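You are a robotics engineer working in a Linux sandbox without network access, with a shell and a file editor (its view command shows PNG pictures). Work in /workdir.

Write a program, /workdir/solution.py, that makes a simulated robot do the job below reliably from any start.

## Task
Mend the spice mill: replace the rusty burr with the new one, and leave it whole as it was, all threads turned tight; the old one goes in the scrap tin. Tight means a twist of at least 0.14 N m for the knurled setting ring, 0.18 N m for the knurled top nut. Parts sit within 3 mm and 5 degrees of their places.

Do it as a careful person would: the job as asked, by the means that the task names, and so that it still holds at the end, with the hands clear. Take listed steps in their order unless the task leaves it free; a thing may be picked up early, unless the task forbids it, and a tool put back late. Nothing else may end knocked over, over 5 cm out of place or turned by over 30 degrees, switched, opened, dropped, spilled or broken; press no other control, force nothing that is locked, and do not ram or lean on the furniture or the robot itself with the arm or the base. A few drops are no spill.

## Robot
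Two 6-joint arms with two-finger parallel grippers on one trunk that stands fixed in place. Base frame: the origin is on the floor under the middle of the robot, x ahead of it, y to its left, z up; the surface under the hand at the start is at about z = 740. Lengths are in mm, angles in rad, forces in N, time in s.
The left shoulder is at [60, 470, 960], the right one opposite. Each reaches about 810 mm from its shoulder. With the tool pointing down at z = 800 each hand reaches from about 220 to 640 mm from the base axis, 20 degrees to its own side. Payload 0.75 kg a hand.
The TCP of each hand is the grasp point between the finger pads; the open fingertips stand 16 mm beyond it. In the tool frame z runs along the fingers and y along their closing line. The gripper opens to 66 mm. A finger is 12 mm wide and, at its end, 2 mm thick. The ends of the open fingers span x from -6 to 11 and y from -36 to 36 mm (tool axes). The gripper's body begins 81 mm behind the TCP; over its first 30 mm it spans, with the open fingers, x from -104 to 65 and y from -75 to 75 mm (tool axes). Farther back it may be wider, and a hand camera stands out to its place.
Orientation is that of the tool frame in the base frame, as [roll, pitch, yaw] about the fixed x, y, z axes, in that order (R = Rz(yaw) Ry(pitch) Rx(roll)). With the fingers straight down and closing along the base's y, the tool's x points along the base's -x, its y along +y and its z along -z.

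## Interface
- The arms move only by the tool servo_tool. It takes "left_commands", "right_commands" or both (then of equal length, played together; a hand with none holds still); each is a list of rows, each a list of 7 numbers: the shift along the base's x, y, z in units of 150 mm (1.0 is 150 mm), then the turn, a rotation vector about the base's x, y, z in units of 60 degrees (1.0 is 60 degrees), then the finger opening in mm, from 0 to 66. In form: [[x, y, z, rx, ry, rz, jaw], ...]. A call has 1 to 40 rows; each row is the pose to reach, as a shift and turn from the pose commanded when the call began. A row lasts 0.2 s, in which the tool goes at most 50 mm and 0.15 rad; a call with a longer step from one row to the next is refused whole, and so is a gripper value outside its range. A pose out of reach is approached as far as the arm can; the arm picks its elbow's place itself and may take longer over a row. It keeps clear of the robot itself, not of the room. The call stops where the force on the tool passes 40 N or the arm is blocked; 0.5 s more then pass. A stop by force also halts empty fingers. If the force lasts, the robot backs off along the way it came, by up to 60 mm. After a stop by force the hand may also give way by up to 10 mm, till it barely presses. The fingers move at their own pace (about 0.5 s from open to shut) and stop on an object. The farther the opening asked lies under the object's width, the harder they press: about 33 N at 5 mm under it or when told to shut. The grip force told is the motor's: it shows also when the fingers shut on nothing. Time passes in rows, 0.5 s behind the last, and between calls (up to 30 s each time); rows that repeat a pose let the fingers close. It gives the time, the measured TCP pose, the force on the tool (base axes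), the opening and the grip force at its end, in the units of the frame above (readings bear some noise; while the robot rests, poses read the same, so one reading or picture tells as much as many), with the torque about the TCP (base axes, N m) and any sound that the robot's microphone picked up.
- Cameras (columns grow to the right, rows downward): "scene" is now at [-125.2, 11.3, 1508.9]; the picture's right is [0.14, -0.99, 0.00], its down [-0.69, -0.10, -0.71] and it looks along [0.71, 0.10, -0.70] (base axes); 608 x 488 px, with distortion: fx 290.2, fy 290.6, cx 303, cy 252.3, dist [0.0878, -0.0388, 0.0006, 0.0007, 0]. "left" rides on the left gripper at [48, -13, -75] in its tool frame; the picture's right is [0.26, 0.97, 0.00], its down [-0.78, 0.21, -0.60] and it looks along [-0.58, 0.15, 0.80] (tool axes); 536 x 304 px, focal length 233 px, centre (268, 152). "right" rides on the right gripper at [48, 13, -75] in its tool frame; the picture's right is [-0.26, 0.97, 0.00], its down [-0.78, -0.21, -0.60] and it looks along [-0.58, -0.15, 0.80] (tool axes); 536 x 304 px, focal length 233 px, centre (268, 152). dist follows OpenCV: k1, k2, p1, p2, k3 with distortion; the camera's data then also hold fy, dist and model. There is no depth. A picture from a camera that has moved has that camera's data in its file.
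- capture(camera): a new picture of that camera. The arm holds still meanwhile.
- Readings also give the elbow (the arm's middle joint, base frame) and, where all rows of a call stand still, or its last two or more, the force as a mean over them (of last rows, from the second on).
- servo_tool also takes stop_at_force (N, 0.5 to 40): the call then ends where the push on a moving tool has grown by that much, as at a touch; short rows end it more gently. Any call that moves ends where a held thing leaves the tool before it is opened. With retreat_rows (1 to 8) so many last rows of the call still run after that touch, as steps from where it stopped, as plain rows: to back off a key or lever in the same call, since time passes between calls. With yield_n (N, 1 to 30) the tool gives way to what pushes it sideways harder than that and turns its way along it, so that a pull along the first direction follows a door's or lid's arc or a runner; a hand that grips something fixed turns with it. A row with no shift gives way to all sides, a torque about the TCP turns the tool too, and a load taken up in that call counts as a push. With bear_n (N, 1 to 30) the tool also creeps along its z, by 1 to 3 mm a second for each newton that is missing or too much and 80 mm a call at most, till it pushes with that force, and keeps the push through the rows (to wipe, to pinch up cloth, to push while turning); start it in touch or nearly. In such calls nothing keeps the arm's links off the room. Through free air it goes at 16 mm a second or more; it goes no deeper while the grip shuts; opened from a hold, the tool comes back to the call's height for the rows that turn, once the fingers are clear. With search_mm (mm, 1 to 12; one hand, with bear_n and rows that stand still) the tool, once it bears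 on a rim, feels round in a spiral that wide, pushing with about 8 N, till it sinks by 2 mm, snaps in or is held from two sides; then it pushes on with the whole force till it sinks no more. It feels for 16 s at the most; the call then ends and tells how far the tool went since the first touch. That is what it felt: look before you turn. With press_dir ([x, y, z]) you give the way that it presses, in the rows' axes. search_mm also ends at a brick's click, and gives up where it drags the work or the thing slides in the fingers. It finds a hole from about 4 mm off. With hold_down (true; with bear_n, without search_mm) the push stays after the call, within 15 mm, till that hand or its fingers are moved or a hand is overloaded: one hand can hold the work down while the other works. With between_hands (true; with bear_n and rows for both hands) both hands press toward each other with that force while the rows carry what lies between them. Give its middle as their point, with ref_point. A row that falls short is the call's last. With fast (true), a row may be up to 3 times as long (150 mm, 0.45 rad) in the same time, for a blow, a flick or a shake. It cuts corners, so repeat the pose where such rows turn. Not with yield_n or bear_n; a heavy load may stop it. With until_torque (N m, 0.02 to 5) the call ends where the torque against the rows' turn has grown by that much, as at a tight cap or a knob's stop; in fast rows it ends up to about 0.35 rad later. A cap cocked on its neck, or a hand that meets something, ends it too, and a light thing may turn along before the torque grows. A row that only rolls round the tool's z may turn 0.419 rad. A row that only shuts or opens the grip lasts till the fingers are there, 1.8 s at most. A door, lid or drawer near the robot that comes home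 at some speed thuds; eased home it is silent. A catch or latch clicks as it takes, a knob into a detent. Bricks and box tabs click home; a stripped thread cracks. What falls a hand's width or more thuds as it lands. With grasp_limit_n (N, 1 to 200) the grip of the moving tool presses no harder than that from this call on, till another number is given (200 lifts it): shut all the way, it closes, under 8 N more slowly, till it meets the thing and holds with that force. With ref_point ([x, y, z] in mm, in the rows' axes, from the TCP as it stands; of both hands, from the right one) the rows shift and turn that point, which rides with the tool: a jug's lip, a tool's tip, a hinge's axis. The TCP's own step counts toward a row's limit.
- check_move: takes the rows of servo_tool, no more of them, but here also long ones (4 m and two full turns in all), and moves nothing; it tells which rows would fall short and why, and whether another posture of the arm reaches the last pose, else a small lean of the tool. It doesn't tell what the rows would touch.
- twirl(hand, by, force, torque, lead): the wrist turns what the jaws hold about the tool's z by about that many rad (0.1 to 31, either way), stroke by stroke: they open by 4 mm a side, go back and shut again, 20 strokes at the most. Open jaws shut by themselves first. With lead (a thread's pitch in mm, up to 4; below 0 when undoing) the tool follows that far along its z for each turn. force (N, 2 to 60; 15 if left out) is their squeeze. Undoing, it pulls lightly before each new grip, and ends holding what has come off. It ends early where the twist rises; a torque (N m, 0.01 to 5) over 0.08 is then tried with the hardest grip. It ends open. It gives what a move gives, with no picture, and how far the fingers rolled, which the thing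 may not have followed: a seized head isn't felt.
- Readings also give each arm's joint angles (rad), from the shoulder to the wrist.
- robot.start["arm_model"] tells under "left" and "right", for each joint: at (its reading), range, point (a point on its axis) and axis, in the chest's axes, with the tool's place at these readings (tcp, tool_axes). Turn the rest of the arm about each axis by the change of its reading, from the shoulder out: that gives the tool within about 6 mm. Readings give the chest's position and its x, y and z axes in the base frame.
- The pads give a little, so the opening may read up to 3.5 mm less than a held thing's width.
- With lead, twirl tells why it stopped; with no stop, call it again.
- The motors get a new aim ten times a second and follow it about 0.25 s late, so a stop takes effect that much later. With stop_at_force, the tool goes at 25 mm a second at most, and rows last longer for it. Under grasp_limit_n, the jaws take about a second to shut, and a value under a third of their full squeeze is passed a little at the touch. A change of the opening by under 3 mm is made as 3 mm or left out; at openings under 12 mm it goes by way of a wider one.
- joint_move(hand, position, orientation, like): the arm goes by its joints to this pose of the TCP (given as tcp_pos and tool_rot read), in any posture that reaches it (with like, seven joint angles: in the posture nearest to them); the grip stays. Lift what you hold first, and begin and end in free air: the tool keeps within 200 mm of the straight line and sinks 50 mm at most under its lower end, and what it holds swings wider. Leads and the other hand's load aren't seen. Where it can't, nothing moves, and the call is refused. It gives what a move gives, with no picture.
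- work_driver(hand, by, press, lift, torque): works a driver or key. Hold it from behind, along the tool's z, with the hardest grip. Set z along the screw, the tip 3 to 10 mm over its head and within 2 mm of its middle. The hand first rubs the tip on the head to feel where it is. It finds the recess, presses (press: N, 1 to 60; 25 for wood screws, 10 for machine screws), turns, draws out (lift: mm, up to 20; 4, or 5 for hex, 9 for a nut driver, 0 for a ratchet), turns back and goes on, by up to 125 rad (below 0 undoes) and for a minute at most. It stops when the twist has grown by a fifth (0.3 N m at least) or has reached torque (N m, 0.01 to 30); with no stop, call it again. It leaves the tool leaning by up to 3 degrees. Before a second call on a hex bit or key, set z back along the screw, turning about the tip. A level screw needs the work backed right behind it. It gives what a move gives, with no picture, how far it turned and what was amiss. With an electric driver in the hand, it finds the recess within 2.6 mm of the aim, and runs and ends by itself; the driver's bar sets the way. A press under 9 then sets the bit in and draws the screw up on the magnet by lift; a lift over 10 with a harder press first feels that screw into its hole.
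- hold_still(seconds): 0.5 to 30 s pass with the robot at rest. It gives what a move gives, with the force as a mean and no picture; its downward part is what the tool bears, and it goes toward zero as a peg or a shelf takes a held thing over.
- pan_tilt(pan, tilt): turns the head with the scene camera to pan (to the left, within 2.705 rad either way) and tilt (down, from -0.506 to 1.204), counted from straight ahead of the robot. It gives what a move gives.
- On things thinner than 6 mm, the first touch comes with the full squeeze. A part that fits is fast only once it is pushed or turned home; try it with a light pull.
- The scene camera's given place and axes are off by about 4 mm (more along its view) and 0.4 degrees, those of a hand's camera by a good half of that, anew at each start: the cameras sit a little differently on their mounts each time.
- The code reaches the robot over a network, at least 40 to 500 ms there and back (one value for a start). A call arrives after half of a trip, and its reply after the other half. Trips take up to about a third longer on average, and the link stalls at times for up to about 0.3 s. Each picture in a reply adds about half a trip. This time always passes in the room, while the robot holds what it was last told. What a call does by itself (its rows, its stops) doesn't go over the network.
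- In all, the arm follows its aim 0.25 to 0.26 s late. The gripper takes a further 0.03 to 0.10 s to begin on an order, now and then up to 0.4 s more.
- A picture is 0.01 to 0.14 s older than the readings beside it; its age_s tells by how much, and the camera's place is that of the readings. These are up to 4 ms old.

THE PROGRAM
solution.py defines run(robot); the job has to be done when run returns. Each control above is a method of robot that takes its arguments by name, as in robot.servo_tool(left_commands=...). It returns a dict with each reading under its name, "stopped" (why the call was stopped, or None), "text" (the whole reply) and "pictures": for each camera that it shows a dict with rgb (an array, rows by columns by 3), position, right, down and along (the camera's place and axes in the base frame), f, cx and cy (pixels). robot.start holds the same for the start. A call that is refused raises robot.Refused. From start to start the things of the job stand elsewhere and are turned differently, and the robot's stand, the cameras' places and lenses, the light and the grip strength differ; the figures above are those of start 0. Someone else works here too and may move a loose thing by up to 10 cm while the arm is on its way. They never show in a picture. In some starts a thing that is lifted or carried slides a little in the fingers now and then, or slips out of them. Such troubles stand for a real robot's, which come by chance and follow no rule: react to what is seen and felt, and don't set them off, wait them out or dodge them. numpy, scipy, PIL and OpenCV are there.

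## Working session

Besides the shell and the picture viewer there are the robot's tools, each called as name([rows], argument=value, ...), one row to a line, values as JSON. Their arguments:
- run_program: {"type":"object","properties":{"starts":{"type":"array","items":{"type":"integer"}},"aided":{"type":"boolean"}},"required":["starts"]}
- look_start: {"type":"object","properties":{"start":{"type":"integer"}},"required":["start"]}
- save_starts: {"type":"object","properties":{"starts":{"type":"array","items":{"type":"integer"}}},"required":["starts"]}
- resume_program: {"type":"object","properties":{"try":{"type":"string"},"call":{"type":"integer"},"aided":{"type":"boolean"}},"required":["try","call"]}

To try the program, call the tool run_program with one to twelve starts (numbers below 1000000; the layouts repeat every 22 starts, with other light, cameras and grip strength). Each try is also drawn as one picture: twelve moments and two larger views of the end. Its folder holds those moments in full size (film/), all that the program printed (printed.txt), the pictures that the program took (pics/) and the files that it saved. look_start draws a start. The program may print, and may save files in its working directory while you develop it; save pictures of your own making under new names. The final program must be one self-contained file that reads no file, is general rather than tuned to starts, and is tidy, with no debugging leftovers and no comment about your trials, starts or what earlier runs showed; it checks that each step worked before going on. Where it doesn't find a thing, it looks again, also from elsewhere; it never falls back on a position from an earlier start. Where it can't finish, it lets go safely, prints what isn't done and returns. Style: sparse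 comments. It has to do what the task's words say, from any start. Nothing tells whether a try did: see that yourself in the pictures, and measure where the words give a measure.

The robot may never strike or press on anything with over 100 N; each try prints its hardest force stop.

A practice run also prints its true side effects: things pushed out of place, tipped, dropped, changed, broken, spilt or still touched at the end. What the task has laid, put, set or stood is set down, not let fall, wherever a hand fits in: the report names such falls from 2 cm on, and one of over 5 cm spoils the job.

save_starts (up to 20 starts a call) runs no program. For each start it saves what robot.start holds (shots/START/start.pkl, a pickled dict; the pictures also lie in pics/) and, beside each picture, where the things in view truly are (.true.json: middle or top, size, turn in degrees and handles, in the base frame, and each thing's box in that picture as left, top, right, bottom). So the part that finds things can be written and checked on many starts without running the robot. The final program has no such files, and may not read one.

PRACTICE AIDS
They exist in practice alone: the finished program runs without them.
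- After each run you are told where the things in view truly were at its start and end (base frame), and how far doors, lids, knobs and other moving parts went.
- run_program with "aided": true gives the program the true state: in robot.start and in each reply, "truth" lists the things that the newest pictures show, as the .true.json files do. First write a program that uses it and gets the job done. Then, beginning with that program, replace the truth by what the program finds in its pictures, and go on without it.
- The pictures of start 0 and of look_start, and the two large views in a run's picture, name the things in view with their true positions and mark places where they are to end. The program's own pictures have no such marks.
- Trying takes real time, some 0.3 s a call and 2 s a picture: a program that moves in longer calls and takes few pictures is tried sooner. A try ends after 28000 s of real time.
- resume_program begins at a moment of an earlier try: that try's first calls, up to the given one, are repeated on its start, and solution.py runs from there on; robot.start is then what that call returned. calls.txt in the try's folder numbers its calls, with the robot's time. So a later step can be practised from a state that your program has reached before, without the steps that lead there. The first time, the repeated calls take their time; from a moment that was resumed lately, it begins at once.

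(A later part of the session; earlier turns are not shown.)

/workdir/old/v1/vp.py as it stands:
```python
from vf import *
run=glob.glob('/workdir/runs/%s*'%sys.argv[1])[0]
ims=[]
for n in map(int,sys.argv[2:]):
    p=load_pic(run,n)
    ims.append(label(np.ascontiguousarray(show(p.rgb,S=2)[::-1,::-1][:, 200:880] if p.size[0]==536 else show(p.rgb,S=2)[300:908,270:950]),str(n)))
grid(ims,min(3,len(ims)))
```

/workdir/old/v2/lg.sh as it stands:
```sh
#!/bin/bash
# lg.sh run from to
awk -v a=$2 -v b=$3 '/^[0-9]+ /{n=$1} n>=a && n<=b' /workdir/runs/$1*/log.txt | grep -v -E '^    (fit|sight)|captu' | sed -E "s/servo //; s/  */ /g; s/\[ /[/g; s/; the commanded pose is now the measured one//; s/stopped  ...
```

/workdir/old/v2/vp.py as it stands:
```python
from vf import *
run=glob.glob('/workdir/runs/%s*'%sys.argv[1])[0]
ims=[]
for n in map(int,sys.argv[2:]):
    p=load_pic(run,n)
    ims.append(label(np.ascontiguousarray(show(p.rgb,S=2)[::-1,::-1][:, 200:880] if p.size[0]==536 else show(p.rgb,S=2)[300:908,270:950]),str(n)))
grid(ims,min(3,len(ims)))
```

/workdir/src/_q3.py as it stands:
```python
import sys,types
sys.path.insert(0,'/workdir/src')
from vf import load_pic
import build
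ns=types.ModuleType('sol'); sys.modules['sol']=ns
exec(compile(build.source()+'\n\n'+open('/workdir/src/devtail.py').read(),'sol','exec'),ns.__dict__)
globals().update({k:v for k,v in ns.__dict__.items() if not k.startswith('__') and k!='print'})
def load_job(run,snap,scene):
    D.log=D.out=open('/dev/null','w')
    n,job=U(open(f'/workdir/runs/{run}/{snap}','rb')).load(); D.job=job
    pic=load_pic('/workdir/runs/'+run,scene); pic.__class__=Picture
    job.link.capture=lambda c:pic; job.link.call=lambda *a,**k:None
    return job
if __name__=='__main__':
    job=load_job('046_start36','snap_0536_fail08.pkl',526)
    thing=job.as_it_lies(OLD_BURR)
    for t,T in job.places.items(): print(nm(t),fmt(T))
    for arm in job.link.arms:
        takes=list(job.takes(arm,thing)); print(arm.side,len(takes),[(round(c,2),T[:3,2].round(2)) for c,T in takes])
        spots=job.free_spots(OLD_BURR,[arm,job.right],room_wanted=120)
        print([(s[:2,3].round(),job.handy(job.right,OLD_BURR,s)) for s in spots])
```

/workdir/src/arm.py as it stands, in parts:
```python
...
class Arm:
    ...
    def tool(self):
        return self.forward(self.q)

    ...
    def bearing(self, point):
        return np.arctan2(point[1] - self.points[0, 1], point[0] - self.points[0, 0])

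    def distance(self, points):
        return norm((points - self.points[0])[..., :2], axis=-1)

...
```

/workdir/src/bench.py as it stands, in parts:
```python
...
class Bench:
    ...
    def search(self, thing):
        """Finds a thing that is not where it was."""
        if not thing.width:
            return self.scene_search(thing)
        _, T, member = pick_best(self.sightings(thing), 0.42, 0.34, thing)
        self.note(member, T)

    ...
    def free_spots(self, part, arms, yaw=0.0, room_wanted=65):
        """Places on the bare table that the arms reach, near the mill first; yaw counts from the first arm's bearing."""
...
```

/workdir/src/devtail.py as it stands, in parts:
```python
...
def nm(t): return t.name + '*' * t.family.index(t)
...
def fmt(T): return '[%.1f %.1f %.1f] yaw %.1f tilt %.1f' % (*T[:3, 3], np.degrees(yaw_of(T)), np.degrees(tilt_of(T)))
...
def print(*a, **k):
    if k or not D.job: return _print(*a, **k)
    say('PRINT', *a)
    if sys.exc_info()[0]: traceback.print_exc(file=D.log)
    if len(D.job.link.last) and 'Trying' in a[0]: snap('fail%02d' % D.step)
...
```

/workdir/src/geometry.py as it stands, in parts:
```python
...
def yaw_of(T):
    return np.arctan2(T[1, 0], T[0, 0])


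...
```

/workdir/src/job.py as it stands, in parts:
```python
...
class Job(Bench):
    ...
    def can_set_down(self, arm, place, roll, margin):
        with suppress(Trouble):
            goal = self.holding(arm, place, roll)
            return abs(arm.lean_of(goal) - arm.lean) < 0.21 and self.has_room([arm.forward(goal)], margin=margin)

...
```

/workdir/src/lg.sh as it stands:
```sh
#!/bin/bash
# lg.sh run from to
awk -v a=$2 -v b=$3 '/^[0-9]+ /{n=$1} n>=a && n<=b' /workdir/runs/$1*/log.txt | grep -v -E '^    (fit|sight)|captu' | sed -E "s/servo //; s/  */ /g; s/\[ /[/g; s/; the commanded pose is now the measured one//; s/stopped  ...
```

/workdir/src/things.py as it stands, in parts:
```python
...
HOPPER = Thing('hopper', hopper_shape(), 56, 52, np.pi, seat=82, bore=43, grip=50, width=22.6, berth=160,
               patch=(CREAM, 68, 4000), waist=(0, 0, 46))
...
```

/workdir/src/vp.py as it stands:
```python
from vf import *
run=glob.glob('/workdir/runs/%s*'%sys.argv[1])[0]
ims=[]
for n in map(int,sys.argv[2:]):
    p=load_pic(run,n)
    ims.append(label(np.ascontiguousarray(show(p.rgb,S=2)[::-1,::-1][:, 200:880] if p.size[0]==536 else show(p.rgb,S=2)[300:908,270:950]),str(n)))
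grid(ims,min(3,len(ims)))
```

run_program(starts=[54,55,56,57,58,59,60,61,62,63,64,65], aided=true)

```text
start 54: the program ran to its end; ended at 1469 s after 846 calls; force stops 0; side effects: none; picture: runs/049_start54/film.png
truly, at the start (base frame, mm): spice mill body middle [455.0, 133.0, 826.0], turned -97.0 degrees; new burr middle [481.0, -171.0, 761.0], turned -72.0 degrees; mill hopper middle [456.0, 133.0, 850.0], turned -97.0 degrees; mill crank middle [461.0, 173.0, 907.0], turned -97.0 degrees; knurled setting ring middle [456.0, 133.0, 884.0], turned -97.0 degrees; knurled top nut middle [456.0, 133.0, 910.0], turned -97.0 degrees; rusty burr middle [456.0, 133.0, 827.0], turned -97.0 degrees; scrap tin top [688.0, -143.0, 744.0], turned -106.0 degrees; spare part tray middle [481.0, -171.0, 746.0], turned -72.0 degrees
truly, at the end (base frame, mm): spice mill body middle [447.0, 130.0, 826.0], turned -106.0 degrees; new burr middle [448.0, 130.0, 827.0], turned -162.0 degrees; mill hopper middle [448.0, 129.0, 850.0], turned -106.0 degrees; mill crank middle [457.0, 168.0, 907.0], turned -104.0 degrees; knurled setting ring middle [448.0, 129.0, 884.0], turned 64.0 degrees; knurled top nut middle [448.0, 129.0, 910.0], turned -143.0 degrees; rusty burr middle [689.0, -145.0, 761.0], turned -40.0 degrees; scrap tin top [688.0, -143.0, 744.0], turned -106.0 degrees; small yellow t-shirt middle [612.0, 491.0, 774.0], its own corners (two of the hem, then the upper outer ends) [[612.0, 422.0, 742.0], [612.0, 479.0, 741.0], [706.0, 520.0, 741.0], [530.0, 432.0, 745.0]], the middle of its top edge [617.0, 582.0, 741.0], 21% lying open; spare part tray middle [481.0, -171.0, 746.0], turned -72.0 degrees
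#318 571s FOUND shift left rusty burr take [305. 106. 779.] [ 0. -0. -1.] side 0.00 put [364.  10. 779.] [ 0.  0. -1.] tilt 0
#349 628s FOUND search rusty burr [360.1 10.7 740.0] yaw 0.0 tilt 0.0 TRUE#349 [364.0, 11.0] foot 740.0 yaw -1.0 tilt 0
#846 1469s PRINT The mill is mended.

start 55: the program ran to its end; ended at 1628 s after 748 calls; force stops 0; side effects: none; picture: runs/049_start55/film.png
truly, at the start (base frame, mm): spice mill body middle [453.0, 125.0, 826.0], turned -142.0 degrees; new burr middle [456.0, -36.0, 761.0], turned -89.0 degrees; mill hopper middle [453.0, 124.0, 850.0], turned -142.0 degrees; mill crank middle [485.0, 149.0, 907.0], turned -142.0 degrees; knurled setting ring middle [453.0, 124.0, 884.0], turned -142.0 degrees; knurled top nut middle [453.0, 124.0, 910.0], turned -142.0 degrees; rusty burr middle [453.0, 124.0, 827.0], turned -142.0 degrees; scrap tin top [604.0, -131.0, 744.0], turned -72.0 degrees; spare part tray middle [456.0, -36.0, 746.0], turned -89.0 degrees
truly, at the end (base frame, mm): spice mill body middle [453.0, 125.0, 826.0], turned -143.0 degrees; new burr middle [453.0, 124.0, 827.0], turned 5.0 degrees; mill hopper middle [453.0, 123.0, 850.0], turned -139.0 degrees; mill crank middle [485.0, 148.0, 907.0], turned -143.0 degrees; knurled setting ring middle [453.0, 124.0, 884.0], turned -96.0 degrees; knurled top nut middle [453.0, 124.0, 910.0], turned 130.0 degrees; rusty burr middle [606.0, -132.0, 761.0], turned 173.0 degrees; scrap tin top [604.0, -131.0, 744.0], turned -72.0 degrees; small yellow t-shirt middle [562.0, 541.0, 774.0], its own corners (two of the hem, then the upper outer ends) [[562.0, 472.0, 742.0], [562.0, 529.0, 741.0], [656.0, 570.0, 741.0], [480.0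, 482.0, 745.0]], the middle of its top edge [567.0, 632.0, 741.0], 21% lying open
#333 738s PRINT Trying to put the rusty burr in the scrap tin: the rusty burr left the fingers.
#347 765s FOUND search rusty burr [326.1 -95.9 740.0] yaw 0.0 tilt 0.0 TRUE#347 [312.0, -99.0] foot 740.0 yaw 164.0 tilt 0
#748 1628s PRINT The mill is mended.

start 56: the program ran to its end; ended at 1316 s after 780 calls; force stops 0; side effects: none; picture: runs/049_start56/film.png
truly, at the start (base frame, mm): spice mill body middle [415.0, 60.0, 826.0], turned -89.0 degrees; new burr middle [459.0, -180.0, 761.0], turned -69.0 degrees; mill hopper middle [415.0, 60.0, 850.0], turned -89.0 degrees; mill crank middle [415.0, 100.0, 907.0], turned -89.0 degrees; knurled setting ring middle [415.0, 60.0, 884.0], turned -89.0 degrees; knurled top nut middle [415.0, 60.0, 910.0], turned -89.0 degrees; rusty burr middle [415.0, 60.0, 827.0], turned -89.0 degrees; scrap tin top [638.0, -194.0, 744.0], turned -114.0 degrees; spare part tray middle [459.0, -180.0, 746.0], turned -69.0 degrees
truly, at the end (base frame, mm): spice mill body middle [413.0, 59.0, 826.0], turned -91.0 degrees; new burr middle [413.0, 59.0, 827.0], turned 17.0 degrees; mill hopper middle [413.0, 59.0, 850.0], turned -91.0 degrees; mill crank middle [414.0, 99.0, 907.0], turned -91.0 degrees; knurled setting ring middle [413.0, 59.0, 884.0], turned 43.0 degrees; knurled top nut middle [413.0, 59.0, 910.0], turned 177.0 degrees; rusty burr middle [641.0, -192.0, 761.0], turned -87.0 degrees; scrap tin top [638.0, -194.0, 744.0], turned -114.0 degrees; small yellow t-shirt middle [562.0, 441.0, 774.0], its own corners (two of the hem, then the upper outer ends) [[562.0, 372.0, 742.0], [562.0, 429.0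, 741.0], [656.0, 470.0, 741.0], [480.0, 382.0, 745.0]], the middle of its top edge [567.0, 532.0, 741.0], 21% lying open; spare part tray middle [459.0, -180.0, 746.0], turned -69.0 degrees
#368 611s FOUND search new burr [415.1 -63.5 740.0] yaw 0.0 tilt 0.0 TRUE#368 [419.0, -64.0] foot 740.0 yaw -82.0 tilt 0
#391 649s FOUND shift right new burr take [409. -64. 779.] [-0. -0. -1.] side 0.00 put [304. -50. 779.] [ 0.  0. -1.] tilt 0
#421 700s FOUND search new burr [298.0 -49.8 740.0] yaw 0.0 tilt 0.0 TRUE#421 [304.0, -51.0] foot 740.0 yaw 45.0 tilt 0
#433 725s PRINT Trying to fit the new burr: the new burr left the fingers.
#446 744s FOUND search new burr [295.7 -48.6 740.0] yaw 0.0 tilt 0.0 TRUE#446 [301.0, -49.0] foot 740.0 yaw 49.0 tilt 0
#780 1316s PRINT The mill is mended.

start 57: the program ran to its end; ended at 499 s after 317 calls; force stops 0; side effects: none; picture: runs/049_start57/film.png
truly, at the start (base frame, mm): spice mill body middle [484.0, 169.0, 826.0], turned -56.0 degrees; new burr middle [444.0, -88.0, 761.0], turned -86.0 degrees; mill hopper middle [485.0, 170.0, 850.0], turned -56.0 degrees; mill crank middle [463.0, 203.0, 907.0], turned -56.0 degrees; knurled setting ring middle [485.0, 170.0, 884.0], turned -56.0 degrees; knurled top nut middle [485.0, 170.0, 910.0], turned -56.0 degrees; rusty burr middle [485.0, 170.0, 827.0], turned -56.0 degrees; scrap tin top [621.0, -165.0, 744.0], turned -79.0 degrees; spare part tray middle [444.0, -88.0, 746.0], turned -86.0 degrees
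truly, at the end (base frame, mm): spice mill body middle [484.0, 169.0, 826.0], turned -56.0 degrees; new burr middle [444.0, -88.0, 761.0], turned -85.0 degrees; mill hopper middle [485.0, 170.0, 850.0], turned -64.0 degrees; mill crank middle [346.0, 452.0, 756.0], turned -25.0 degrees; knurled setting ring middle [317.0, 234.0, 746.0], turned 23.0 degrees; knurled top nut middle [388.0, 356.0, 749.0], turned -71.0 degrees; rusty burr middle [485.0, 170.0, 827.0], turned -56.0 degrees; scrap tin top [621.0, -165.0, 744.0], turned -79.0 degrees; small yellow t-shirt middle [562.0, 491.0, 774.0], its own corners (two of the hem, then the upper outer ends) [[562.0, 422.0, 742.0], [562.0, 479.0, 741.0], [656.0, 520.0, 741.0], [480.0, 432.0, 745.0]], the middle of its top edge [567.0, 582.0, 741.0], 21% lying open
#280 468s PRINT Trying to take off the hopper: there is no room for the hopper.
#281 468s PRINT Trying to take off the hopper: there is no room for the hopper.
#282 468s PRINT Trying to take off the hopper: there is no room for the hopper.
#283 468s PRINT Trying to take off the hopper: there is no room for the hopper.
#284 468s PRINT Trying to take off the hopper: there is no room for the hopper.
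#285 468s PRINT Trying to take off the hopper: there is no room for the hopper.
#286 468s PRINT Trying to take off the hopper: there is no room for the hopper.
#287 468s PRINT Trying to take off the hopper: there is no room for the hopper.
#317 499s PRINT Not done: take off the hopper; take off the rusty burr; put the rusty burr in the scrap tin; fetch the new burr; fit the new burr; fit the hopper; set the hopper straight; fit the sett

start 58: the program ran to its end; ended at 1425 s after 836 calls; force stops 0; side effects: none; picture: runs/049_start58/film.png
truly, at the start (base frame, mm): spice mill body middle [455.0, 67.0, 826.0], turned -147.0 degrees; new burr middle [397.0, -139.0, 761.0], turned -56.0 degrees; mill hopper middle [455.0, 67.0, 850.0], turned -147.0 degrees; mill crank middle [489.0, 88.0, 907.0], turned -147.0 degrees; knurled setting ring middle [455.0, 67.0, 884.0], turned -147.0 degrees; knurled top nut middle [455.0, 67.0, 910.0], turned -147.0 degrees; rusty burr middle [455.0, 67.0, 827.0], turned -147.0 degrees; scrap tin top [617.0, -221.0, 744.0], turned -89.0 degrees; spare part tray middle [397.0, -139.0, 746.0], turned -56.0 degrees
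truly, at the end (base frame, mm): spice mill body middle [454.0, 68.0, 826.0], turned -148.0 degrees; new burr middle [454.0, 67.0, 827.0], turned 7.0 degrees; mill hopper middle [454.0, 67.0, 850.0], turned -148.0 degrees; mill crank middle [488.0, 88.0, 907.0], turned -148.0 degrees; knurled setting ring middle [454.0, 67.0, 884.0], turned 9.0 degrees; knurled top nut middle [454.0, 67.0, 910.0], turned 167.0 degrees; rusty burr middle [623.0, -217.0, 761.0], turned 121.0 degrees; scrap tin top [617.0, -221.0, 744.0], turned -89.0 degrees; small yellow t-shirt middle [562.0, 441.0, 774.0], its own corners (two of the hem, then the upper outer ends) [[562.0, 372.0, 742.0], [562.0, 429.0, 741.0], [656.0, 470.0, 741.0], [480.0, 382.0, 745.0]], the middle of its top edge [567.0, 532.0, 741.0], 21% lying open; spare part tray middle [397.0, -139.0, 746.0], turned -56.0 degrees
#836 1425s PRINT The mill is mended.

start 59: the program ran to its end; ended at 1219 s after 747 calls; force stops 0; side effects: none; picture: runs/049_start59/film.png
truly, at the start (base frame, mm): spice mill body middle [494.0, 123.0, 826.0], turned -161.0 degrees; new burr middle [497.0, -163.0, 761.0], turned -68.0 degrees; mill hopper middle [495.0, 123.0, 850.0], turned -161.0 degrees; mill crank middle [532.0, 136.0, 907.0], turned -161.0 degrees; knurled setting ring middle [495.0, 123.0, 884.0], turned -161.0 degrees; knurled top nut middle [495.0, 123.0, 910.0], turned -161.0 degrees; rusty burr middle [495.0, 123.0, 827.0], turned -161.0 degrees; scrap tin top [708.0, -211.0, 744.0], turned -82.0 degrees; spare part tray middle [497.0, -163.0, 746.0], turned -68.0 degrees
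truly, at the end (base frame, mm): spice mill body middle [494.0, 124.0, 826.0], turned -160.0 degrees; mill hopper middle [494.0, 123.0, 850.0], turned -161.0 degrees; mill crank middle [532.0, 137.0, 907.0], turned -160.0 degrees; knurled setting ring middle [494.0, 123.0, 884.0], turned -11.0 degrees; knurled top nut middle [494.0, 123.0, 910.0], turned 141.0 degrees; rusty burr middle [711.0, -207.0, 761.0], turned 165.0 degrees; scrap tin top [708.0, -211.0, 744.0], turned -82.0 degrees; spare part tray middle [497.0, -163.0, 746.0], turned -68.0 degrees; small yellow t-shirt middle [662.0, 441.0, 774.0], its own corners (two of the hem, then the upper outer ends) [[662.0, 372.0, 742.0], [662.0, 429.0, 741.0], [756.0, 470.0, 741.0], [580.0, 382.0, 745.0]], the middle of its top edge [667.0, 532.0, 741.0], 21% lying open
#747 1219s PRINT The mill is mended.

start 60: the program ran to its end; ended at 1506 s after 828 calls; force stops 0; side effects: none; picture: runs/049_start60/film.png
truly, at the start (base frame, mm): spice mill body middle [404.0, 11.0, 826.0], turned -51.0 degrees; new burr middle [414.0, -150.0, 761.0], turned -92.0 degrees; mill hopper middle [404.0, 11.0, 850.0], turned -51.0 degrees; mill crank middle [379.0, 42.0, 907.0], turned -51.0 degrees; knurled setting ring middle [404.0, 11.0, 884.0], turned -51.0 degrees; knurled top nut middle [404.0, 11.0, 910.0], turned -51.0 degrees; rusty burr middle [404.0, 11.0, 827.0], turned -51.0 degrees; scrap tin top [602.0, -227.0, 744.0], turned -119.0 degrees; spare part tray middle [414.0, -150.0, 746.0], turned -92.0 degrees
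truly, at the end (base frame, mm): spice mill body middle [403.0, 10.0, 826.0], turned -52.0 degrees; new burr middle [403.0, 11.0, 827.0], turned 57.0 degrees; mill hopper middle [403.0, 11.0, 850.0], turned -51.0 degrees; mill crank middle [378.0, 42.0, 907.0], turned -50.0 degrees; knurled setting ring middle [403.0, 11.0, 884.0], turned 85.0 degrees; knurled top nut middle [403.0, 11.0, 910.0], turned -153.0 degrees; rusty burr middle [602.0, -225.0, 761.0], turned -156.0 degrees; scrap tin top [602.0, -227.0, 744.0], turned -119.0 degrees; small yellow t-shirt middle [562.0, 441.0, 774.0], its own corners (two of the hem, then the upper outer ends) [[562.0, 372.0, 742.0], [562.0, 429.0, 741.0], [656.0, 470.0, 741.0], [480.0, 382.0, 745.0]], the middle of its top edge [567.0, 532.0, 741.0], 21% lying open; spare part tray middle [414.0, -150.0, 746.0], turned -92.0 degrees; scrap tin middle [602.0, -227.0, 755.0], turned -119.0 degrees
#343 616s FOUND shift left rusty burr take [330. 141. 779.] [ 0. -0. -1.] side 0.00 put [296. -55. 779.] [ 0.  0. -1.] tilt 0
#374 672s FOUND search rusty burr [296.7 -58.1 740.0] yaw 0.0 tilt 0.0 TRUE#374 [303.0, -60.0] foot 740.0 yaw -179.0 tilt 0
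#443 788s FOUND search new burr [278.6 12.8 740.0] yaw 0.0 tilt 0.0 TRUE#443 [284.0, 7.0] foot 740.0 yaw -130.0 tilt 0
#452 805s FOUND shift left new burr take [277.  16. 779.] [-0.  0. -1.] side 0.00 put [304. 135. 779.] [ 0.  0. -1.] tilt 0
#481 860s FOUND search new burr [298.6 133.3 740.0] yaw 0.0 tilt 0.0 TRUE#481 [303.0, 128.0] foot 740.0 yaw 96.0 tilt 0
#828 1506s PRINT The mill is mended.

start 61: the program ran to its end; ended at 1833 s after 905 calls; force stops 0; side effects: none; picture: runs/049_start61/film.png
truly, at the start (base frame, mm): spice mill body middle [479.0, 191.0, 826.0], turned -26.0 degrees; new burr middle [449.0, -98.0, 761.0], turned -98.0 degrees; mill hopper middle [479.0, 191.0, 850.0], turned -26.0 degrees; mill crank middle [443.0, 209.0, 907.0], turned -26.0 degrees; knurled setting ring middle [479.0, 191.0, 884.0], turned -26.0 degrees; knurled top nut middle [479.0, 191.0, 910.0], turned -26.0 degrees; rusty burr middle [479.0, 191.0, 827.0], turned -26.0 degrees; scrap tin top [606.0, -154.0, 744.0], turned -108.0 degrees; spare part tray middle [449.0, -98.0, 746.0], turned -98.0 degrees
truly, at the end (base frame, mm): spice mill body middle [479.0, 191.0, 826.0], turned -26.0 degrees; new burr middle [479.0, 192.0, 827.0], turned -58.0 degrees; mill hopper middle [480.0, 191.0, 850.0], turned -26.0 degrees; mill crank middle [444.0, 210.0, 907.0], turned -26.0 degrees; knurled setting ring middle [479.0, 192.0, 884.0], turned 112.0 degrees; knurled top nut middle [479.0, 192.0, 910.0], turned 7.0 degrees; rusty burr middle [609.0, -153.0, 761.0], turned -84.0 degrees; scrap tin top [606.0, -154.0, 744.0], turned -108.0 degrees; small yellow t-shirt middle [562.0, 491.0, 774.0], its own corners (two of the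 hem, then the upper outer ends) [[562.0, 422.0, 742.0], [562.0, 479.0, 741.0], [656.0, 520.0, 741.0], [480.0, 432.0, 745.0]], the middle of its top edge [567.0, 582.0, 741.0], 21% lying open
#158 330s PRINT Trying to take off the top nut: the top nut left the fingers.
#174 354s FOUND search top nut* [411.7 271.4 740.0] yaw 77.1 tilt 0.0 TRUE#174 [417.0, 274.0] foot 735.0 yaw -1.0 tilt 90
#200 401s PRINT Trying to take off the crank: the crank left the fingers.
#214 422s FOUND search crank** [427.8 385.8 740.0] yaw -171.0 tilt 0.0 TRUE#214 [435.0, 386.0] foot 740.0 yaw -82.0 tilt 90
#549 1065s FOUND shift left crank** take [406. 422. 761.] [ 0.58  0.18 -0.79] side -0.13 put [373.  33. 773.] [ 0.48  0.48 -0.73] tilt 0
#585 1145s FOUND search crank [310.0 83.8 740.0] yaw 142.7 tilt 0.0 TRUE#585 [346.0, 57.0] foot 740.0 yaw 143.0 tilt 0
#590 1178s FOUND shift left crank take [314.  82. 758.] [ 0. -0. -1.] side 0.00 put [329. 376. 758.] [ 0.  0. -1.] tilt 0
#598 1195s PRINT Trying to fit the crank: the crank left the fingers.
#612 1219s FOUND search crank [274.1 97.3 740.0] yaw 127.3 tilt 0.0 TRUE#612 [303.0, 63.0] foot 740.0 yaw 128.0 tilt 0
#617 1253s FOUND shift left crank take [278.  97. 758.] [ 0. -0. -1.] side 0.00 put [344. 402. 758.] [ 0.  0. -1.] tilt 0
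#647 1310s FOUND search crank [342.7 403.1 740.0] yaw 127.3 tilt 0.0 TRUE#647 [374.0, 371.0] foot 740.0 yaw 127.0 tilt 0
#686 1408s FOUND shift left top nut* take [413. 276. 763.] [-0.18 -0.8  -0.56] side 0.00 put [385. 380. 754.] [-0.56  0.   -0.83] tilt 0
#714 1464s FOUND search top nut [375.9 380.5 740.0] yaw 0.0 tilt 0.0 TRUE#714 [384.0, 382.0] foot 740.0 yaw 33.0 tilt 0
#727 1485s PRINT Trying to fit the top nut: the top nut left the fingers.
#743 1510s FOUND search top nut [389.7 332.9 740.0] yaw 0.0 tilt 0.0 TRUE#743 [398.0, 332.0] foot 740.0 yaw 95.0 tilt 0
#905 1833s PRINT The mill is mended.

start 62: the program ran to its end; ended at 2136 s after 1202 calls; force stops 0; side effects: none; picture: runs/049_start62/film.png
truly, at the start (base frame, mm): spice mill body middle [515.0, 239.0, 826.0], turned -56.0 degrees; new burr middle [460.0, -36.0, 761.0], turned -85.0 degrees; mill hopper middle [516.0, 239.0, 850.0], turned -56.0 degrees; mill crank middle [494.0, 273.0, 907.0], turned -56.0 degrees; knurled setting ring middle [516.0, 239.0, 884.0], turned -56.0 degrees; knurled top nut middle [516.0, 239.0, 910.0], turned -56.0 degrees; rusty burr middle [516.0, 239.0, 827.0], turned -56.0 degrees; scrap tin top [626.0, -100.0, 744.0], turned -91.0 degrees; small yellow t-shirt middle [562.0, 541.0, 774.0], its own corners (two of the hem, then the upper outer ends) [[562.0, 472.0, 742.0], [562.0, 529.0, 741.0], [656.0, 570.0, 741.0], [480.0, 482.0, 745.0]], the middle of its top edge [567.0, 632.0, 741.0], 21% lying open; spare part tray middle [460.0, -36.0, 746.0], turned -85.0 degrees
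truly, at the end (base frame, mm): spice mill body middle [512.0, 235.0, 826.0], turned -62.0 degrees; mill hopper middle [512.0, 234.0, 850.0], turned -62.0 degrees; mill crank middle [496.0, 272.0, 907.0], turned -67.0 degrees; knurled setting ring middle [512.0, 235.0, 884.0], turned 88.0 degrees; knurled top nut middle [512.0, 235.0, 910.0], turned -162.0 degrees; rusty burr middle [627.0, -98.0, 761.0], turned -101.0 degrees; scrap tin top [626.0, -100.0, 744.0], turned -91.0 degrees; small yellow t-shirt middle [562.0, 541.0, 774.0], its own corners (two of the hem, then the upper outer ends) [[562.0, 472.0, 742.0], [562.0, 529.0, 741.0], [656.0, 570.0, 741.0], [480.0, 482.0, 745.0]], the middle of its top edge [567.0, 632.0, 741.0], 21% lying open
#653 1172s PRINT Trying to fit the top nut: the top nut left the fingers.
#731 1302s FOUND search top nut [464.1 253.7 740.0] yaw 0.0 tilt 0.0 TRUE#731 [512.0, 235.0] foot 901.0 yaw -162.0 tilt 0
#800 1427s FOUND search top nut [462.9 255.5 740.0] yaw 0.0 tilt 0.0 TRUE#800 [512.0, 235.0] foot 901.0 yaw -162.0 tilt 0
#800 1427s PRINT Trying to fit the top nut: the hand cannot get at the top nut.
#867 1544s FOUND search top nut [462.9 248.3 740.0] yaw 0.0 tilt 0.0 TRUE#867 [512.0, 235.0] foot 901.0 yaw -162.0 tilt 0
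#867 1544s PRINT Trying to fit the top nut: the hand cannot get at the top nut.
#926 1650s FOUND search top nut [462.9 251.9 740.0] yaw 0.0 tilt 0.0 TRUE#926 [512.0, 235.0] foot 901.0 yaw -162.0 tilt 0
#926 1650s PRINT Trying to fit the top nut: the hand cannot get at the top nut.
#993 1769s FOUND search top nut [464.7 256.7 740.0] yaw 0.0 tilt 0.0 TRUE#993 [512.0, 235.0] foot 901.0 yaw -162.0 tilt 0
#993 1769s PRINT Trying to fit the top nut: the hand cannot get at the top nut.
#1056 1876s FOUND search top nut [463.5 253.1 740.0] yaw 0.0 tilt 0.0 TRUE#1056 [512.0, 235.0] foot 901.0 yaw -162.0 tilt 0
#1056 1876s PRINT Trying to fit the top nut: the hand cannot get at the top nut.
#1123 1995s FOUND search top nut [463.5 252.5 740.0] yaw 0.0 tilt 0.0 TRUE#1123 [512.0, 235.0] foot 901.0 yaw -162.0 tilt 0
#1123 1995s PRINT Trying to fit the top nut: the hand cannot get at the top nut.
#1196 2124s FOUND search top nut [463.5 253.7 740.0] yaw 0.0 tilt 0.0 TRUE#1196 [512.0, 235.0] foot 901.0 yaw -162.0 tilt 0
#1196 2124s PRINT Trying to fit the top nut: the hand cannot get at the top nut.
#1202 2136s PRINT Not done: fit the top nut; set the crank straight.

start 63: the program ran to its end; ended at 1388 s after 784 calls; force stops 0; side effects: none; picture: runs/049_start63/film.png
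truly, at the start (base frame, mm): spice mill body middle [485.0, 159.0, 826.0], turned -79.0 degrees; new burr middle [386.0, -108.0, 761.0], turned -91.0 degrees; mill hopper middle [485.0, 159.0, 850.0], turned -79.0 degrees; mill crank middle [477.0, 198.0, 907.0], turned -79.0 degrees; knurled setting ring middle [485.0, 159.0, 884.0], turned -79.0 degrees; knurled top nut middle [485.0, 159.0, 910.0], turned -79.0 degrees; rusty burr middle [485.0, 159.0, 827.0], turned -79.0 degrees; scrap tin top [629.0, -116.0, 744.0], turned -95.0 degrees; spare part tray middle [386.0, -108.0, 746.0], turned -91.0 degrees
truly, at the end (base frame, mm): spice mill body middle [477.0, 154.0, 826.0], turned -87.0 degrees; new burr middle [477.0, 154.0, 827.0], turned -69.0 degrees; mill hopper middle [477.0, 154.0, 850.0], turned -90.0 degrees; mill crank middle [477.0, 194.0, 907.0], turned -89.0 degrees; knurled setting ring middle [478.0, 154.0, 884.0], turned 170.0 degrees; knurled top nut middle [478.0, 154.0, 910.0], turned -162.0 degrees; rusty burr middle [633.0, -112.0, 761.0], turned -108.0 degrees; scrap tin top [629.0, -116.0, 744.0], turned -95.0 degrees; small yellow t-shirt middle [562.0, 491.0, 774.0], its own corners (two of the hem, then the upper outer ends) [[562.0, 422.0, 742.0], [562.0, 479.0, 741.0], [656.0, 520.0, 741.0], [480.0, 432.0, 745.0]], the middle of its top edge [567.0, 582.0, 741.0], 21% lying open; spare part tray middle [386.0, -107.0, 746.0], turned -91.0 degrees
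#784 1388s PRINT The mill is mended.

start 64: the program ran to its end; ended at 1250 s after 756 calls; force stops 0; side effects: none; picture: runs/049_start64/film.png
truly, at the start (base frame, mm): spice mill body middle [460.0, 74.0, 826.0], turned -118.0 degrees; new burr middle [435.0, -139.0, 761.0], turned -92.0 degrees; mill hopper middle [461.0, 74.0, 850.0], turned -118.0 degrees; mill crank middle [480.0, 109.0, 907.0], turned -118.0 degrees; knurled setting ring middle [461.0, 74.0, 884.0], turned -118.0 degrees; knurled top nut middle [461.0, 74.0, 910.0], turned -118.0 degrees; rusty burr middle [461.0, 74.0, 827.0], turned -118.0 degrees; scrap tin top [658.0, -183.0, 744.0], turned -64.0 degrees; spare part tray middle [435.0, -139.0, 746.0], turned -92.0 degrees
truly, at the end (base frame, mm): spice mill body middle [460.0, 74.0, 826.0], turned -119.0 degrees; new burr middle [461.0, 74.0, 827.0], turned -169.0 degrees; mill hopper middle [461.0, 74.0, 850.0], turned 60.0 degrees; mill crank middle [479.0, 109.0, 907.0], turned -117.0 degrees; knurled setting ring middle [460.0, 74.0, 884.0], turned 35.0 degrees; knurled top nut middle [460.0, 74.0, 910.0], turned 168.0 degrees; rusty burr middle [661.0, -182.0, 761.0], turned -167.0 degrees; scrap tin top [658.0, -183.0, 744.0], turned -64.0 degrees; small yellow t-shirt middle [612.0, 491.0, 774.0], its own corners (two of the hem, then the upper outer ends) [[612.0, 422.0, 742.0], [612.0, 479.0, 741.0], [706.0, 520.0, 741.0], [530.0, 432.0, 745.0]], the middle of its top edge [617.0, 582.0, 741.0], 21% lying open; spare part tray middle [435.0, -139.0, 746.0], turned -92.0 degrees
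#438 707s FOUND search hopper [328.8 411.4 740.0] yaw 96.4 tilt 0.0 TRUE#438 [323.0, 409.0] foot 740.0 yaw -85.0 tilt 0
#756 1250s PRINT The mill is mended.

start 65: the program ran to its end; ended at 1311 s after 730 calls; force stops 0; side effects: none; picture: runs/049_start65/film.png
truly, at the start (base frame, mm): spice mill body middle [461.0, 79.0, 826.0], turned -115.0 degrees; new burr middle [478.0, -159.0, 761.0], turned -57.0 degrees; mill hopper middle [462.0, 79.0, 850.0], turned -115.0 degrees; mill crank middle [479.0, 115.0, 907.0], turned -115.0 degrees; knurled setting ring middle [462.0, 79.0, 884.0], turned -115.0 degrees; knurled top nut middle [462.0, 79.0, 910.0], turned -115.0 degrees; rusty burr middle [462.0, 79.0, 827.0], turned -115.0 degrees; scrap tin top [654.0, -154.0, 744.0], turned -101.0 degrees; spare part tray middle [478.0, -159.0, 746.0], turned -57.0 degrees
truly, at the end (base frame, mm): spice mill body middle [461.0, 79.0, 826.0], turned -115.0 degrees; new burr middle [462.0, 79.0, 827.0], turned -122.0 degrees; mill hopper middle [461.0, 79.0, 850.0], turned -115.0 degrees; mill crank middle [478.0, 115.0, 907.0], turned -115.0 degrees; knurled setting ring middle [461.0, 79.0, 884.0], turned 20.0 degrees; knurled top nut middle [461.0, 79.0, 910.0], turned 144.0 degrees; rusty burr middle [652.0, -158.0, 761.0], turned -38.0 degrees; scrap tin top [654.0, -154.0, 744.0], turned -101.0 degrees; small yellow t-shirt middle [612.0, 491.0, 774.0], its own corners (two of the hem, then the upper outer ends) [[612.0, 422.0, 742.0], [612.0, 479.0, 741.0], [706.0, 520.0, 741.0], [530.0, 432.0, 745.0]], the middle of its top edge [617.0, 582.0, 741.0], 21% lying open; spare part tray middle [478.0, -159.0, 746.0],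 turned -57.0 degrees
#730 1310s PRINT The mill is mended.
```

```bash
cd /workdir/src; grep -E "^#(6[2-9][0-9]|7[0-3][0-9]) " ../runs/049_start62/out.txt | cut -c1-170; ./lg.sh 049_start62 636 656 170
```

```text
#646 1164s tighten top nut False (np.float64(0.055999999999999994),)
#652 1171s > stopped in row 1 (left hand): the held thing left the tool; the commanded pose is now the measured one
#653 1172s PRINT Trying to fit the top nut: the top nut left the fingers.
#653 1172s == step 15 fit the top nut wall 1808
#664 1185s measure top nut like 0.14 height 165.7 TRUE#664 [512.0, 235.0] foot 901.0 yaw -162.0 tilt 0
#675 1203s recognise 0.33 top nut* hint [531. 249.] [495.3 213.5 740.0] yaw -151.2 tilt 0.0 TRUE#675 [512.0, 235.0] foot 901.0 yaw -162.0 tilt 0
#686 1222s recognise 0.21 top nut* hint [741. 225.] [708.9 218.3 740.0] yaw 0.0 tilt 0.0 TRUE#686 [512.0, 235.0] foot 901.0 yaw -162.0 tilt 0
#696 1240s recognise 0.19 top nut* hint [684. 264.] [691.5 255.5 740.0] yaw 30.9 tilt 0.0 TRUE#696 [512.0, 235.0] foot 901.0 yaw -162.0 tilt 0
#704 1256s recognise 0.10 top nut hint [ 453. -231.] [489.3 -198.1 740.0] yaw 0.0 tilt 0.0 TRUE#704 [512.0, 235.0] foot 901.0 yaw -162.0 tilt 0
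#714 1276s recognise 0.16 top nut hint [486.  -3.] [452.1 29.9 744.0] yaw 0.0 tilt 0.0 TRUE#714 [512.0, 235.0] foot 901.0 yaw -162.0 tilt 0
#720 1285s recognise 0.13 top nut* hint [492. -36.] [526.5 -33.7 744.0] yaw -174.9 tilt 0.0 TRUE#720 [512.0, 235.0] foot 901.0 yaw -162.0 tilt 0
#731 1302s recognise 0.38 top nut hint [444. 273.] [464.1 253.7 740.0] yaw 0.0 tilt 0.0 TRUE#731 [512.0, 235.0] foot 901.0 yaw -162.0 tilt 0
#731 1302s FOUND search top nut [464.1 253.7 740.0] yaw 0.0 tilt 0.0 TRUE#731 [512.0, 235.0] foot 901.0 yaw -162.0 tilt 0
636 1149.3 l 3 p [518.2 236.6 934. ] j6 -2.33 F [-0.2 0.8 -1.5] Tz 0.0 o 43.6
637 1152.8 l 14 p [519.7 235.9 938.9] j6 2.69 F [0.9 0.2 0.1] Tz -0.02 o 43.6
639 1155.8 l 5 p [519.1 237.9 921.1] j6 2.70 F [-0.1 0. 1. ] Tz -0.03 o 43.6
640 1157.2 l 3 p [518.9 239.9 919.5] j6 2.70 F [-0.4 0.1 -0.4] Tz 0.02 o 43.6
641 1159.1 l 2 p [518.6 241. 919.6] j6 2.70 F [0.3 -0.5 0.5] Tz 0.01 o 25.0
 shut miss [1.13 -0.76 0.26]
642 1160.0 l 1 p [518.9 241.3 919.6] j6 2.60 F [2.2 0. -0.1] Tz 0.2 o 25.0
643 1161.0 l 1 p [519.2 241.5 919.8] j6 2.50 F [1.3 -0.1 -0.9] Tz 0.26 o 25.0
644 1161.9 l 1 p [519.6 241.7 919.8] j6 2.39 F [3.2 -0.9 -1.6] Tz 0.26 o 25.0
645 1162.8 l 1 p [520.2 241.9 919.7] j6 2.28 F [3. -0.1 -0.9] Tz 0.27 o 25.0
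646 1163.9 l 1 p [520.6 242.7 919.7] j6 2.17 F [1.5 -0.6 -0.4] Tz 0.22 o 24.8
 * #646 1164s tighten top nut False (np.float64(0.055999999999999994),)
647 1165.5 l 17 UT p [524.2 243.3 919.7] j6 1.47 F [1.1 -0.8 -0.4] Tz -0.21 o 24.4 STOP4: the torque grew by the amount asked
648 1166.4 anchor p [524.2 243.2 919.7] j6 1.47 F [1.5 0. 0. ] Tz 0.0 o 24.4
649 1167.4 l 1 p [525.6 243.7 919.7] j6 1.37 F [5.4 -1.8 -0.9] Tz 0.05 o 24.0
650 1168.3 l 1 p [526.9 244.2 920.1] j6 1.26 F [6.4 -2.1 0. ] Tz 0.19 o 23.2
651 1169.3 l 1 p [527.4 243.9 920.5] j6 1.16 F [4.2 -2.1 0.7] Tz 0.34 o 22.8
652 1171.1 l 1 p [533.4 250.6 923.4] j6 1.04 F [-0.4 0.4 -1.2] Tz 0.0 o 0.0 STOP1: the held thing left the tool
 * #652 1171s > STOP1: the held thing left the tool
653 1172.1 anchor p [532.9 250.8 923.5] j6 1.04 F [0.1 0.5 -0.2] Tz -0.01 o 0.0
 * #653 1172s PRINT Trying to fit the top nut: the top nut left the fingers.
 stopped, tight = False, self.tighten(part, np.clip(np.mean(free or [0.07]), 0.04, 0.1))
 * #653 1172s == step 15 fit the top nut wall 1808
654 1173.2 l 2 p [532.6 251.2 923.4] j6 1.04 F [-0.6 -0.3 -0.9] Tz 0.04 o 19.2
655 1174.6 l 3 p [531.9 251. 959.1] j6 1.04 F [1.1 -0.8 -1. ] Tz 0.01 o 19.0
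656 1175.5 anchor p [531.3 250.9 959.6] j6 1.04 F [0.1 0.2 -0.3] Tz -0.02 o 19.0
```

```bash
cd /workdir/src; grep -E "spot|located (top|crank|setting)" ../runs/049_start57/out.txt | cut -c1-150; ls ../runs/049_start57/*.pkl | tail -4; python vp.py 049_start57 280
```

```text
#162 282s spot top nut [385.0 355.0 740.0] yaw -91.2 tilt 0.0
#171 293s located top nut [386.2 354.2 740.0] yaw -91.3 tilt 0.0 TRUE#171 [388.0, 356.0] foot 740.0 yaw -71.0 tilt 0 
#194 328s spot crank [381.6 434.0 740.0] yaw -23.7 tilt 0.0
#203 340s located crank [382.0 435.1 740.0] yaw -25.3 tilt 0.0 TRUE#203 [346.0, 452.0] foot 740.0 yaw -25.0 tilt 0 
#250 422s spot setting ring [315.0 235.0 740.0] yaw -115.1 tilt 0.0
#260 437s located setting ring [315.1 233.9 740.0] yaw 170.6 tilt 0.0 TRUE#260 [317.0, 234.0] foot 740.0 yaw 23.0 tilt 0 
../runs/049_start57/snap_0284_fail06.pkl
../runs/049_start57/snap_0285_fail06.pkl
../runs/049_start57/snap_0286_fail06.pkl
../runs/049_start57/snap_0287_fail06.pkl
```

View /workdir/tmp/m.png

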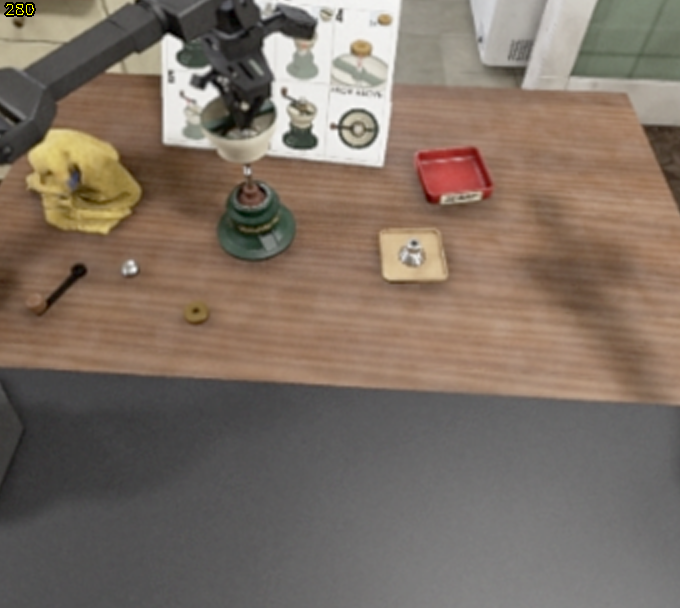

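```bash
cd /workdir/src; grep -E "^#(5[5-9][0-9]|6[0-4][0-9]) " ../runs/049_start62/out.txt | cut -c1-170; ./lg.sh 049_start62 618 636 170; cd ../runs; grep -h "tighten" 049_*/out.txt 048_*/out.txt | awk '{print $4,$5,$6}' | sort | uniq -c
```

```text
#551 971s located mill [520.7 240.9 740.0] yaw -56.1 tilt 0.0 TRUE#551 [515.0, 239.0] foot 740.0 yaw -56.0 tilt 0 rel opper -1  ring 150 crank 0
#554 979s inspected [520.7 240.9 740.0] yaw -56.1 tilt 0.0 hopper -1.1 crank 0.0 match 0.97 TRUE#554 [515.0, 239.0] foot 740.0 yaw -56.0 tilt 0 rel opper -1  ring 150 cra
#554 979s == step 15 fit the top nut wall 1421
#560 987s located top nut [394.2 409.7 740.0] yaw -90.7 tilt 0.0 TRUE#560 [390.0, 410.0] foot 740.0 yaw -104.0 tilt 0 
#572 1005s grip top nut shift [0.68 0.19 0.02] turn [ 0.12 -0.08 -0.  ] now [518.1 239.5 941.1] yaw -106.7 tilt 0.2 TRUE#572 [512.0, 239.0] foot 942.0 yaw -120.0 tilt 0
#572 1005s held sight mill like 0.60 [520.7 240.6 740.0] yaw -56.0 tilt 0.0
#577 1014s blocked at 170.8
#579 1026s feel True height 166.2
#581 1029s slid down top nut height error -1.4 F [ 0.5  0.1 11.3]
#584 1036s loose False
#646 1164s tighten top nut False (np.float64(0.055999999999999994),)
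618 1110.3 l 19 UT p [518.6 238.2 923.7] j6 -2.69 F [1.5 -0.9 -0.5] Tz 0.06 o 24.4
619 1111.8 l 2 p [518.4 238.1 923.6] j6 -2.70 F [1.7 -0.7 -0.4] Tz 0.01 o 43.6
620 1113.2 l 3 p [518.5 238. 937.1] j6 -2.70 F [0. -1.1 -1.3] Tz -0.01 o 43.6
621 1116.9 l 15 p [518.6 237.7 941.5] j6 2.69 F [0. -0.2 -1.3] Tz 0.02 o 43.6
623 1120.0 l 5 p [517.6 238.7 923. ] j6 2.71 F [0.8 -0.1 0.1] Tz -0.05 o 43.6
624 1121.4 l 3 p [519.2 239.9 920.4] j6 2.71 F [-0.9 -0.2 0.3] Tz -0.03 o 43.6
625 1123.2 l 2 p [519.2 240.9 920.4] j6 2.71 F [0. 0.4 -1. ] Tz 0.01 o 24.8
 shut miss [0.53 -0.21 1.08]
626 1129.4 l 19 UT p [517.6 238.2 920.3] j6 -2.69 F [-0.1 -0.2 -0.2] Tz 0.04 o 25.0
627 1130.8 l 2 p [517.4 238.1 920.4] j6 -2.69 F [0.5 -0.5 0.2] Tz 0.06 o 44.0
628 1132.2 l 3 p [516.1 238.2 933.8] j6 -2.69 F [0.1 -1.1 -1.6] Tz -0.04 o 44.0
629 1135.9 l 15 p [519. 237. 938.3] j6 2.69 F [3.6 -1.3 -0.1] Tz -0.05 o 44.0
631 1138.7 l 4 p [519. 239.6 920.7] j6 2.70 F [0.6 -0.4 1. ] Tz -0.04 o 44.0
632 1140.0 l 2 p [519.7 239.9 920.4] j6 2.70 F [1.3 -1.5 1.3] Tz 0.03 o 24.6
 shut miss [-0.07 0.59 0.21]
633 1145.6 l 18 UT p [518.5 236.7 920.4] j6 -2.34 F [0.3 0. 1.5] Tz -0.13 o 24.4 STOP18: the torque grew by the amount asked
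634 1146.5 anchor p [518.6 236.6 920.4] j6 -2.34 F [0.7 -0.8 1.1] Tz -0.01 o 24.4
635 1147.9 l 2 p [518.3 236.6 920.4] j6 -2.34 F [0.6 -0.5 -0.1] Tz 0.04 o 43.6
636 1149.3 l 3 p [518.2 236.6 934. ] j6 -2.33 F [-0.2 0.8 -1.5] Tz 0.0 o 43.6
     13 setting ring True
      4 top nut False
     29 top nut True
```

```bash
cd /workdir/src; cat > _t1.py <<'E'
import glob,re,sys
for f in sorted(glob.glob('/workdir/runs/%s_start*/log.txt'%sys.argv[1])):
    seq=[];out=[]
    for l in open(f):
        m=re.match(r'\d+ \S+ servo l (\d+) .*F \[(.*?)\] Tz (\S+) o (\S+)',l)
        if m:
            if m[1]=='1': seq.append((float(m[3]),float(m[2].split()[2])))
            else: seq=[]
        m=re.search(r'tighten (.*) (True|False) \(np.float64\((.*?)\)',l)
        if m: out.append('%s%s f%.0f:%s z%.0f'%(m[1][0],'' if m[2]=='True' else '!',100*float(m[3]),','.join('%.0f'%(100*t) for t,_ in seq),seq[-1][1]))
    print(f[18:25],' | '.join(out))
E
python _t1.py 049; cat > _q9.py <<'E'
from _q3 import *
job=load_job('049_start57','snap_0284_fail06.pkl',280)
for t,T in job.places.items(): print(nm(t),fmt(T))
arm=job.left; T=arm.tool@arm.grip
spots=job.free_spots(HOPPER,[arm],yaw_of(T)-arm.bearing(T[:3,3]))
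print([(s[:2,3].round(),round(arm.distance(s[:3,3])),job.can_set_down(arm,s,arm.spin,5)) for s in spots])
E
python _q9.py
```

```text
start54 s f8:17,21,29,59 z0 | t! f7:15,19,20,22,21,24 z0 | t f7:28,42 z1 | t f7:35,38 z0 | t f7:35,39 z-0 | t f7:26,29,32,33,38 z-0
start55 s f4:30,29,67 z-1 | t f5:20,20,27,30,39 z1 | t f7:22,26,29,32,45 z0
start56 s f6:26,28,40 z1 | t f7:16,22,24,32,36 z-1 | t f7:30,32,36 z1
start57 
start58 s f6:27,27,53 z-0 | t f6:16,18,25,29,34,33 z-0 | t f7:26,27,26,33,37 z0 | t! f7:22,27,27,27,16,25 z-0 | t f7:40,42 z-4 | t f7:19,22,28,26,34 z-1
start59 s f6:26,25,60 z0 | t f8:24,30,36,40 z-0 | t f7:24,23,9,28,36,38 z-4
start60 s f6:23,28,65 z3 | t f6:25,9,21,18,27,34 z-0 | t! f7:25,27,24,29,22 z1 | t f7:34,41 z-1
start61 s f8:24,32,40 z-0 | t f8:29,31,35,40 z-0 | t f7:20,31,28,33,37 z-1
start62 s f4:62 z-1 | t! f6:20,26,26,27,22 z-0
start63 s f6:18,8,21,30,44 z1 | t f5:21,24,29,30,31 z0 | t f7:23,26,28,29,32 z0 | t f7:16,20,25,27,28,32 z0
start64 s f6:18,26,31,32,50 z-0 | t f7:20,29,36,41 z-2 | t f7:20,27,27,29,36 z0
start65 s f5:24,32,26,20,44 z-0 | t f7:21,25,29,31,35 z1 | t f7:21,29,29,37,35 z-0
scrap tin [616.8 -168.6 740.0] yaw -80.6 tilt 0.0
tray [441.0 -90.3 740.0] yaw 5.3 tilt 0.0
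new burr [440.9 -90.5 744.0] yaw 5.3 tilt 0.0
spot for handing over [355.0 80.0 740.0] yaw -52.9 tilt 0.0
top nut [386.2 354.2 740.0] yaw -91.3 tilt 0.0
crank [382.0 435.1 740.0] yaw -25.3 tilt 0.0
setting ring [315.1 233.9 740.0] yaw 170.6 tilt 0.0
mill [482.3 167.7 740.0] yaw -57.0 tilt 0.0
[]
```

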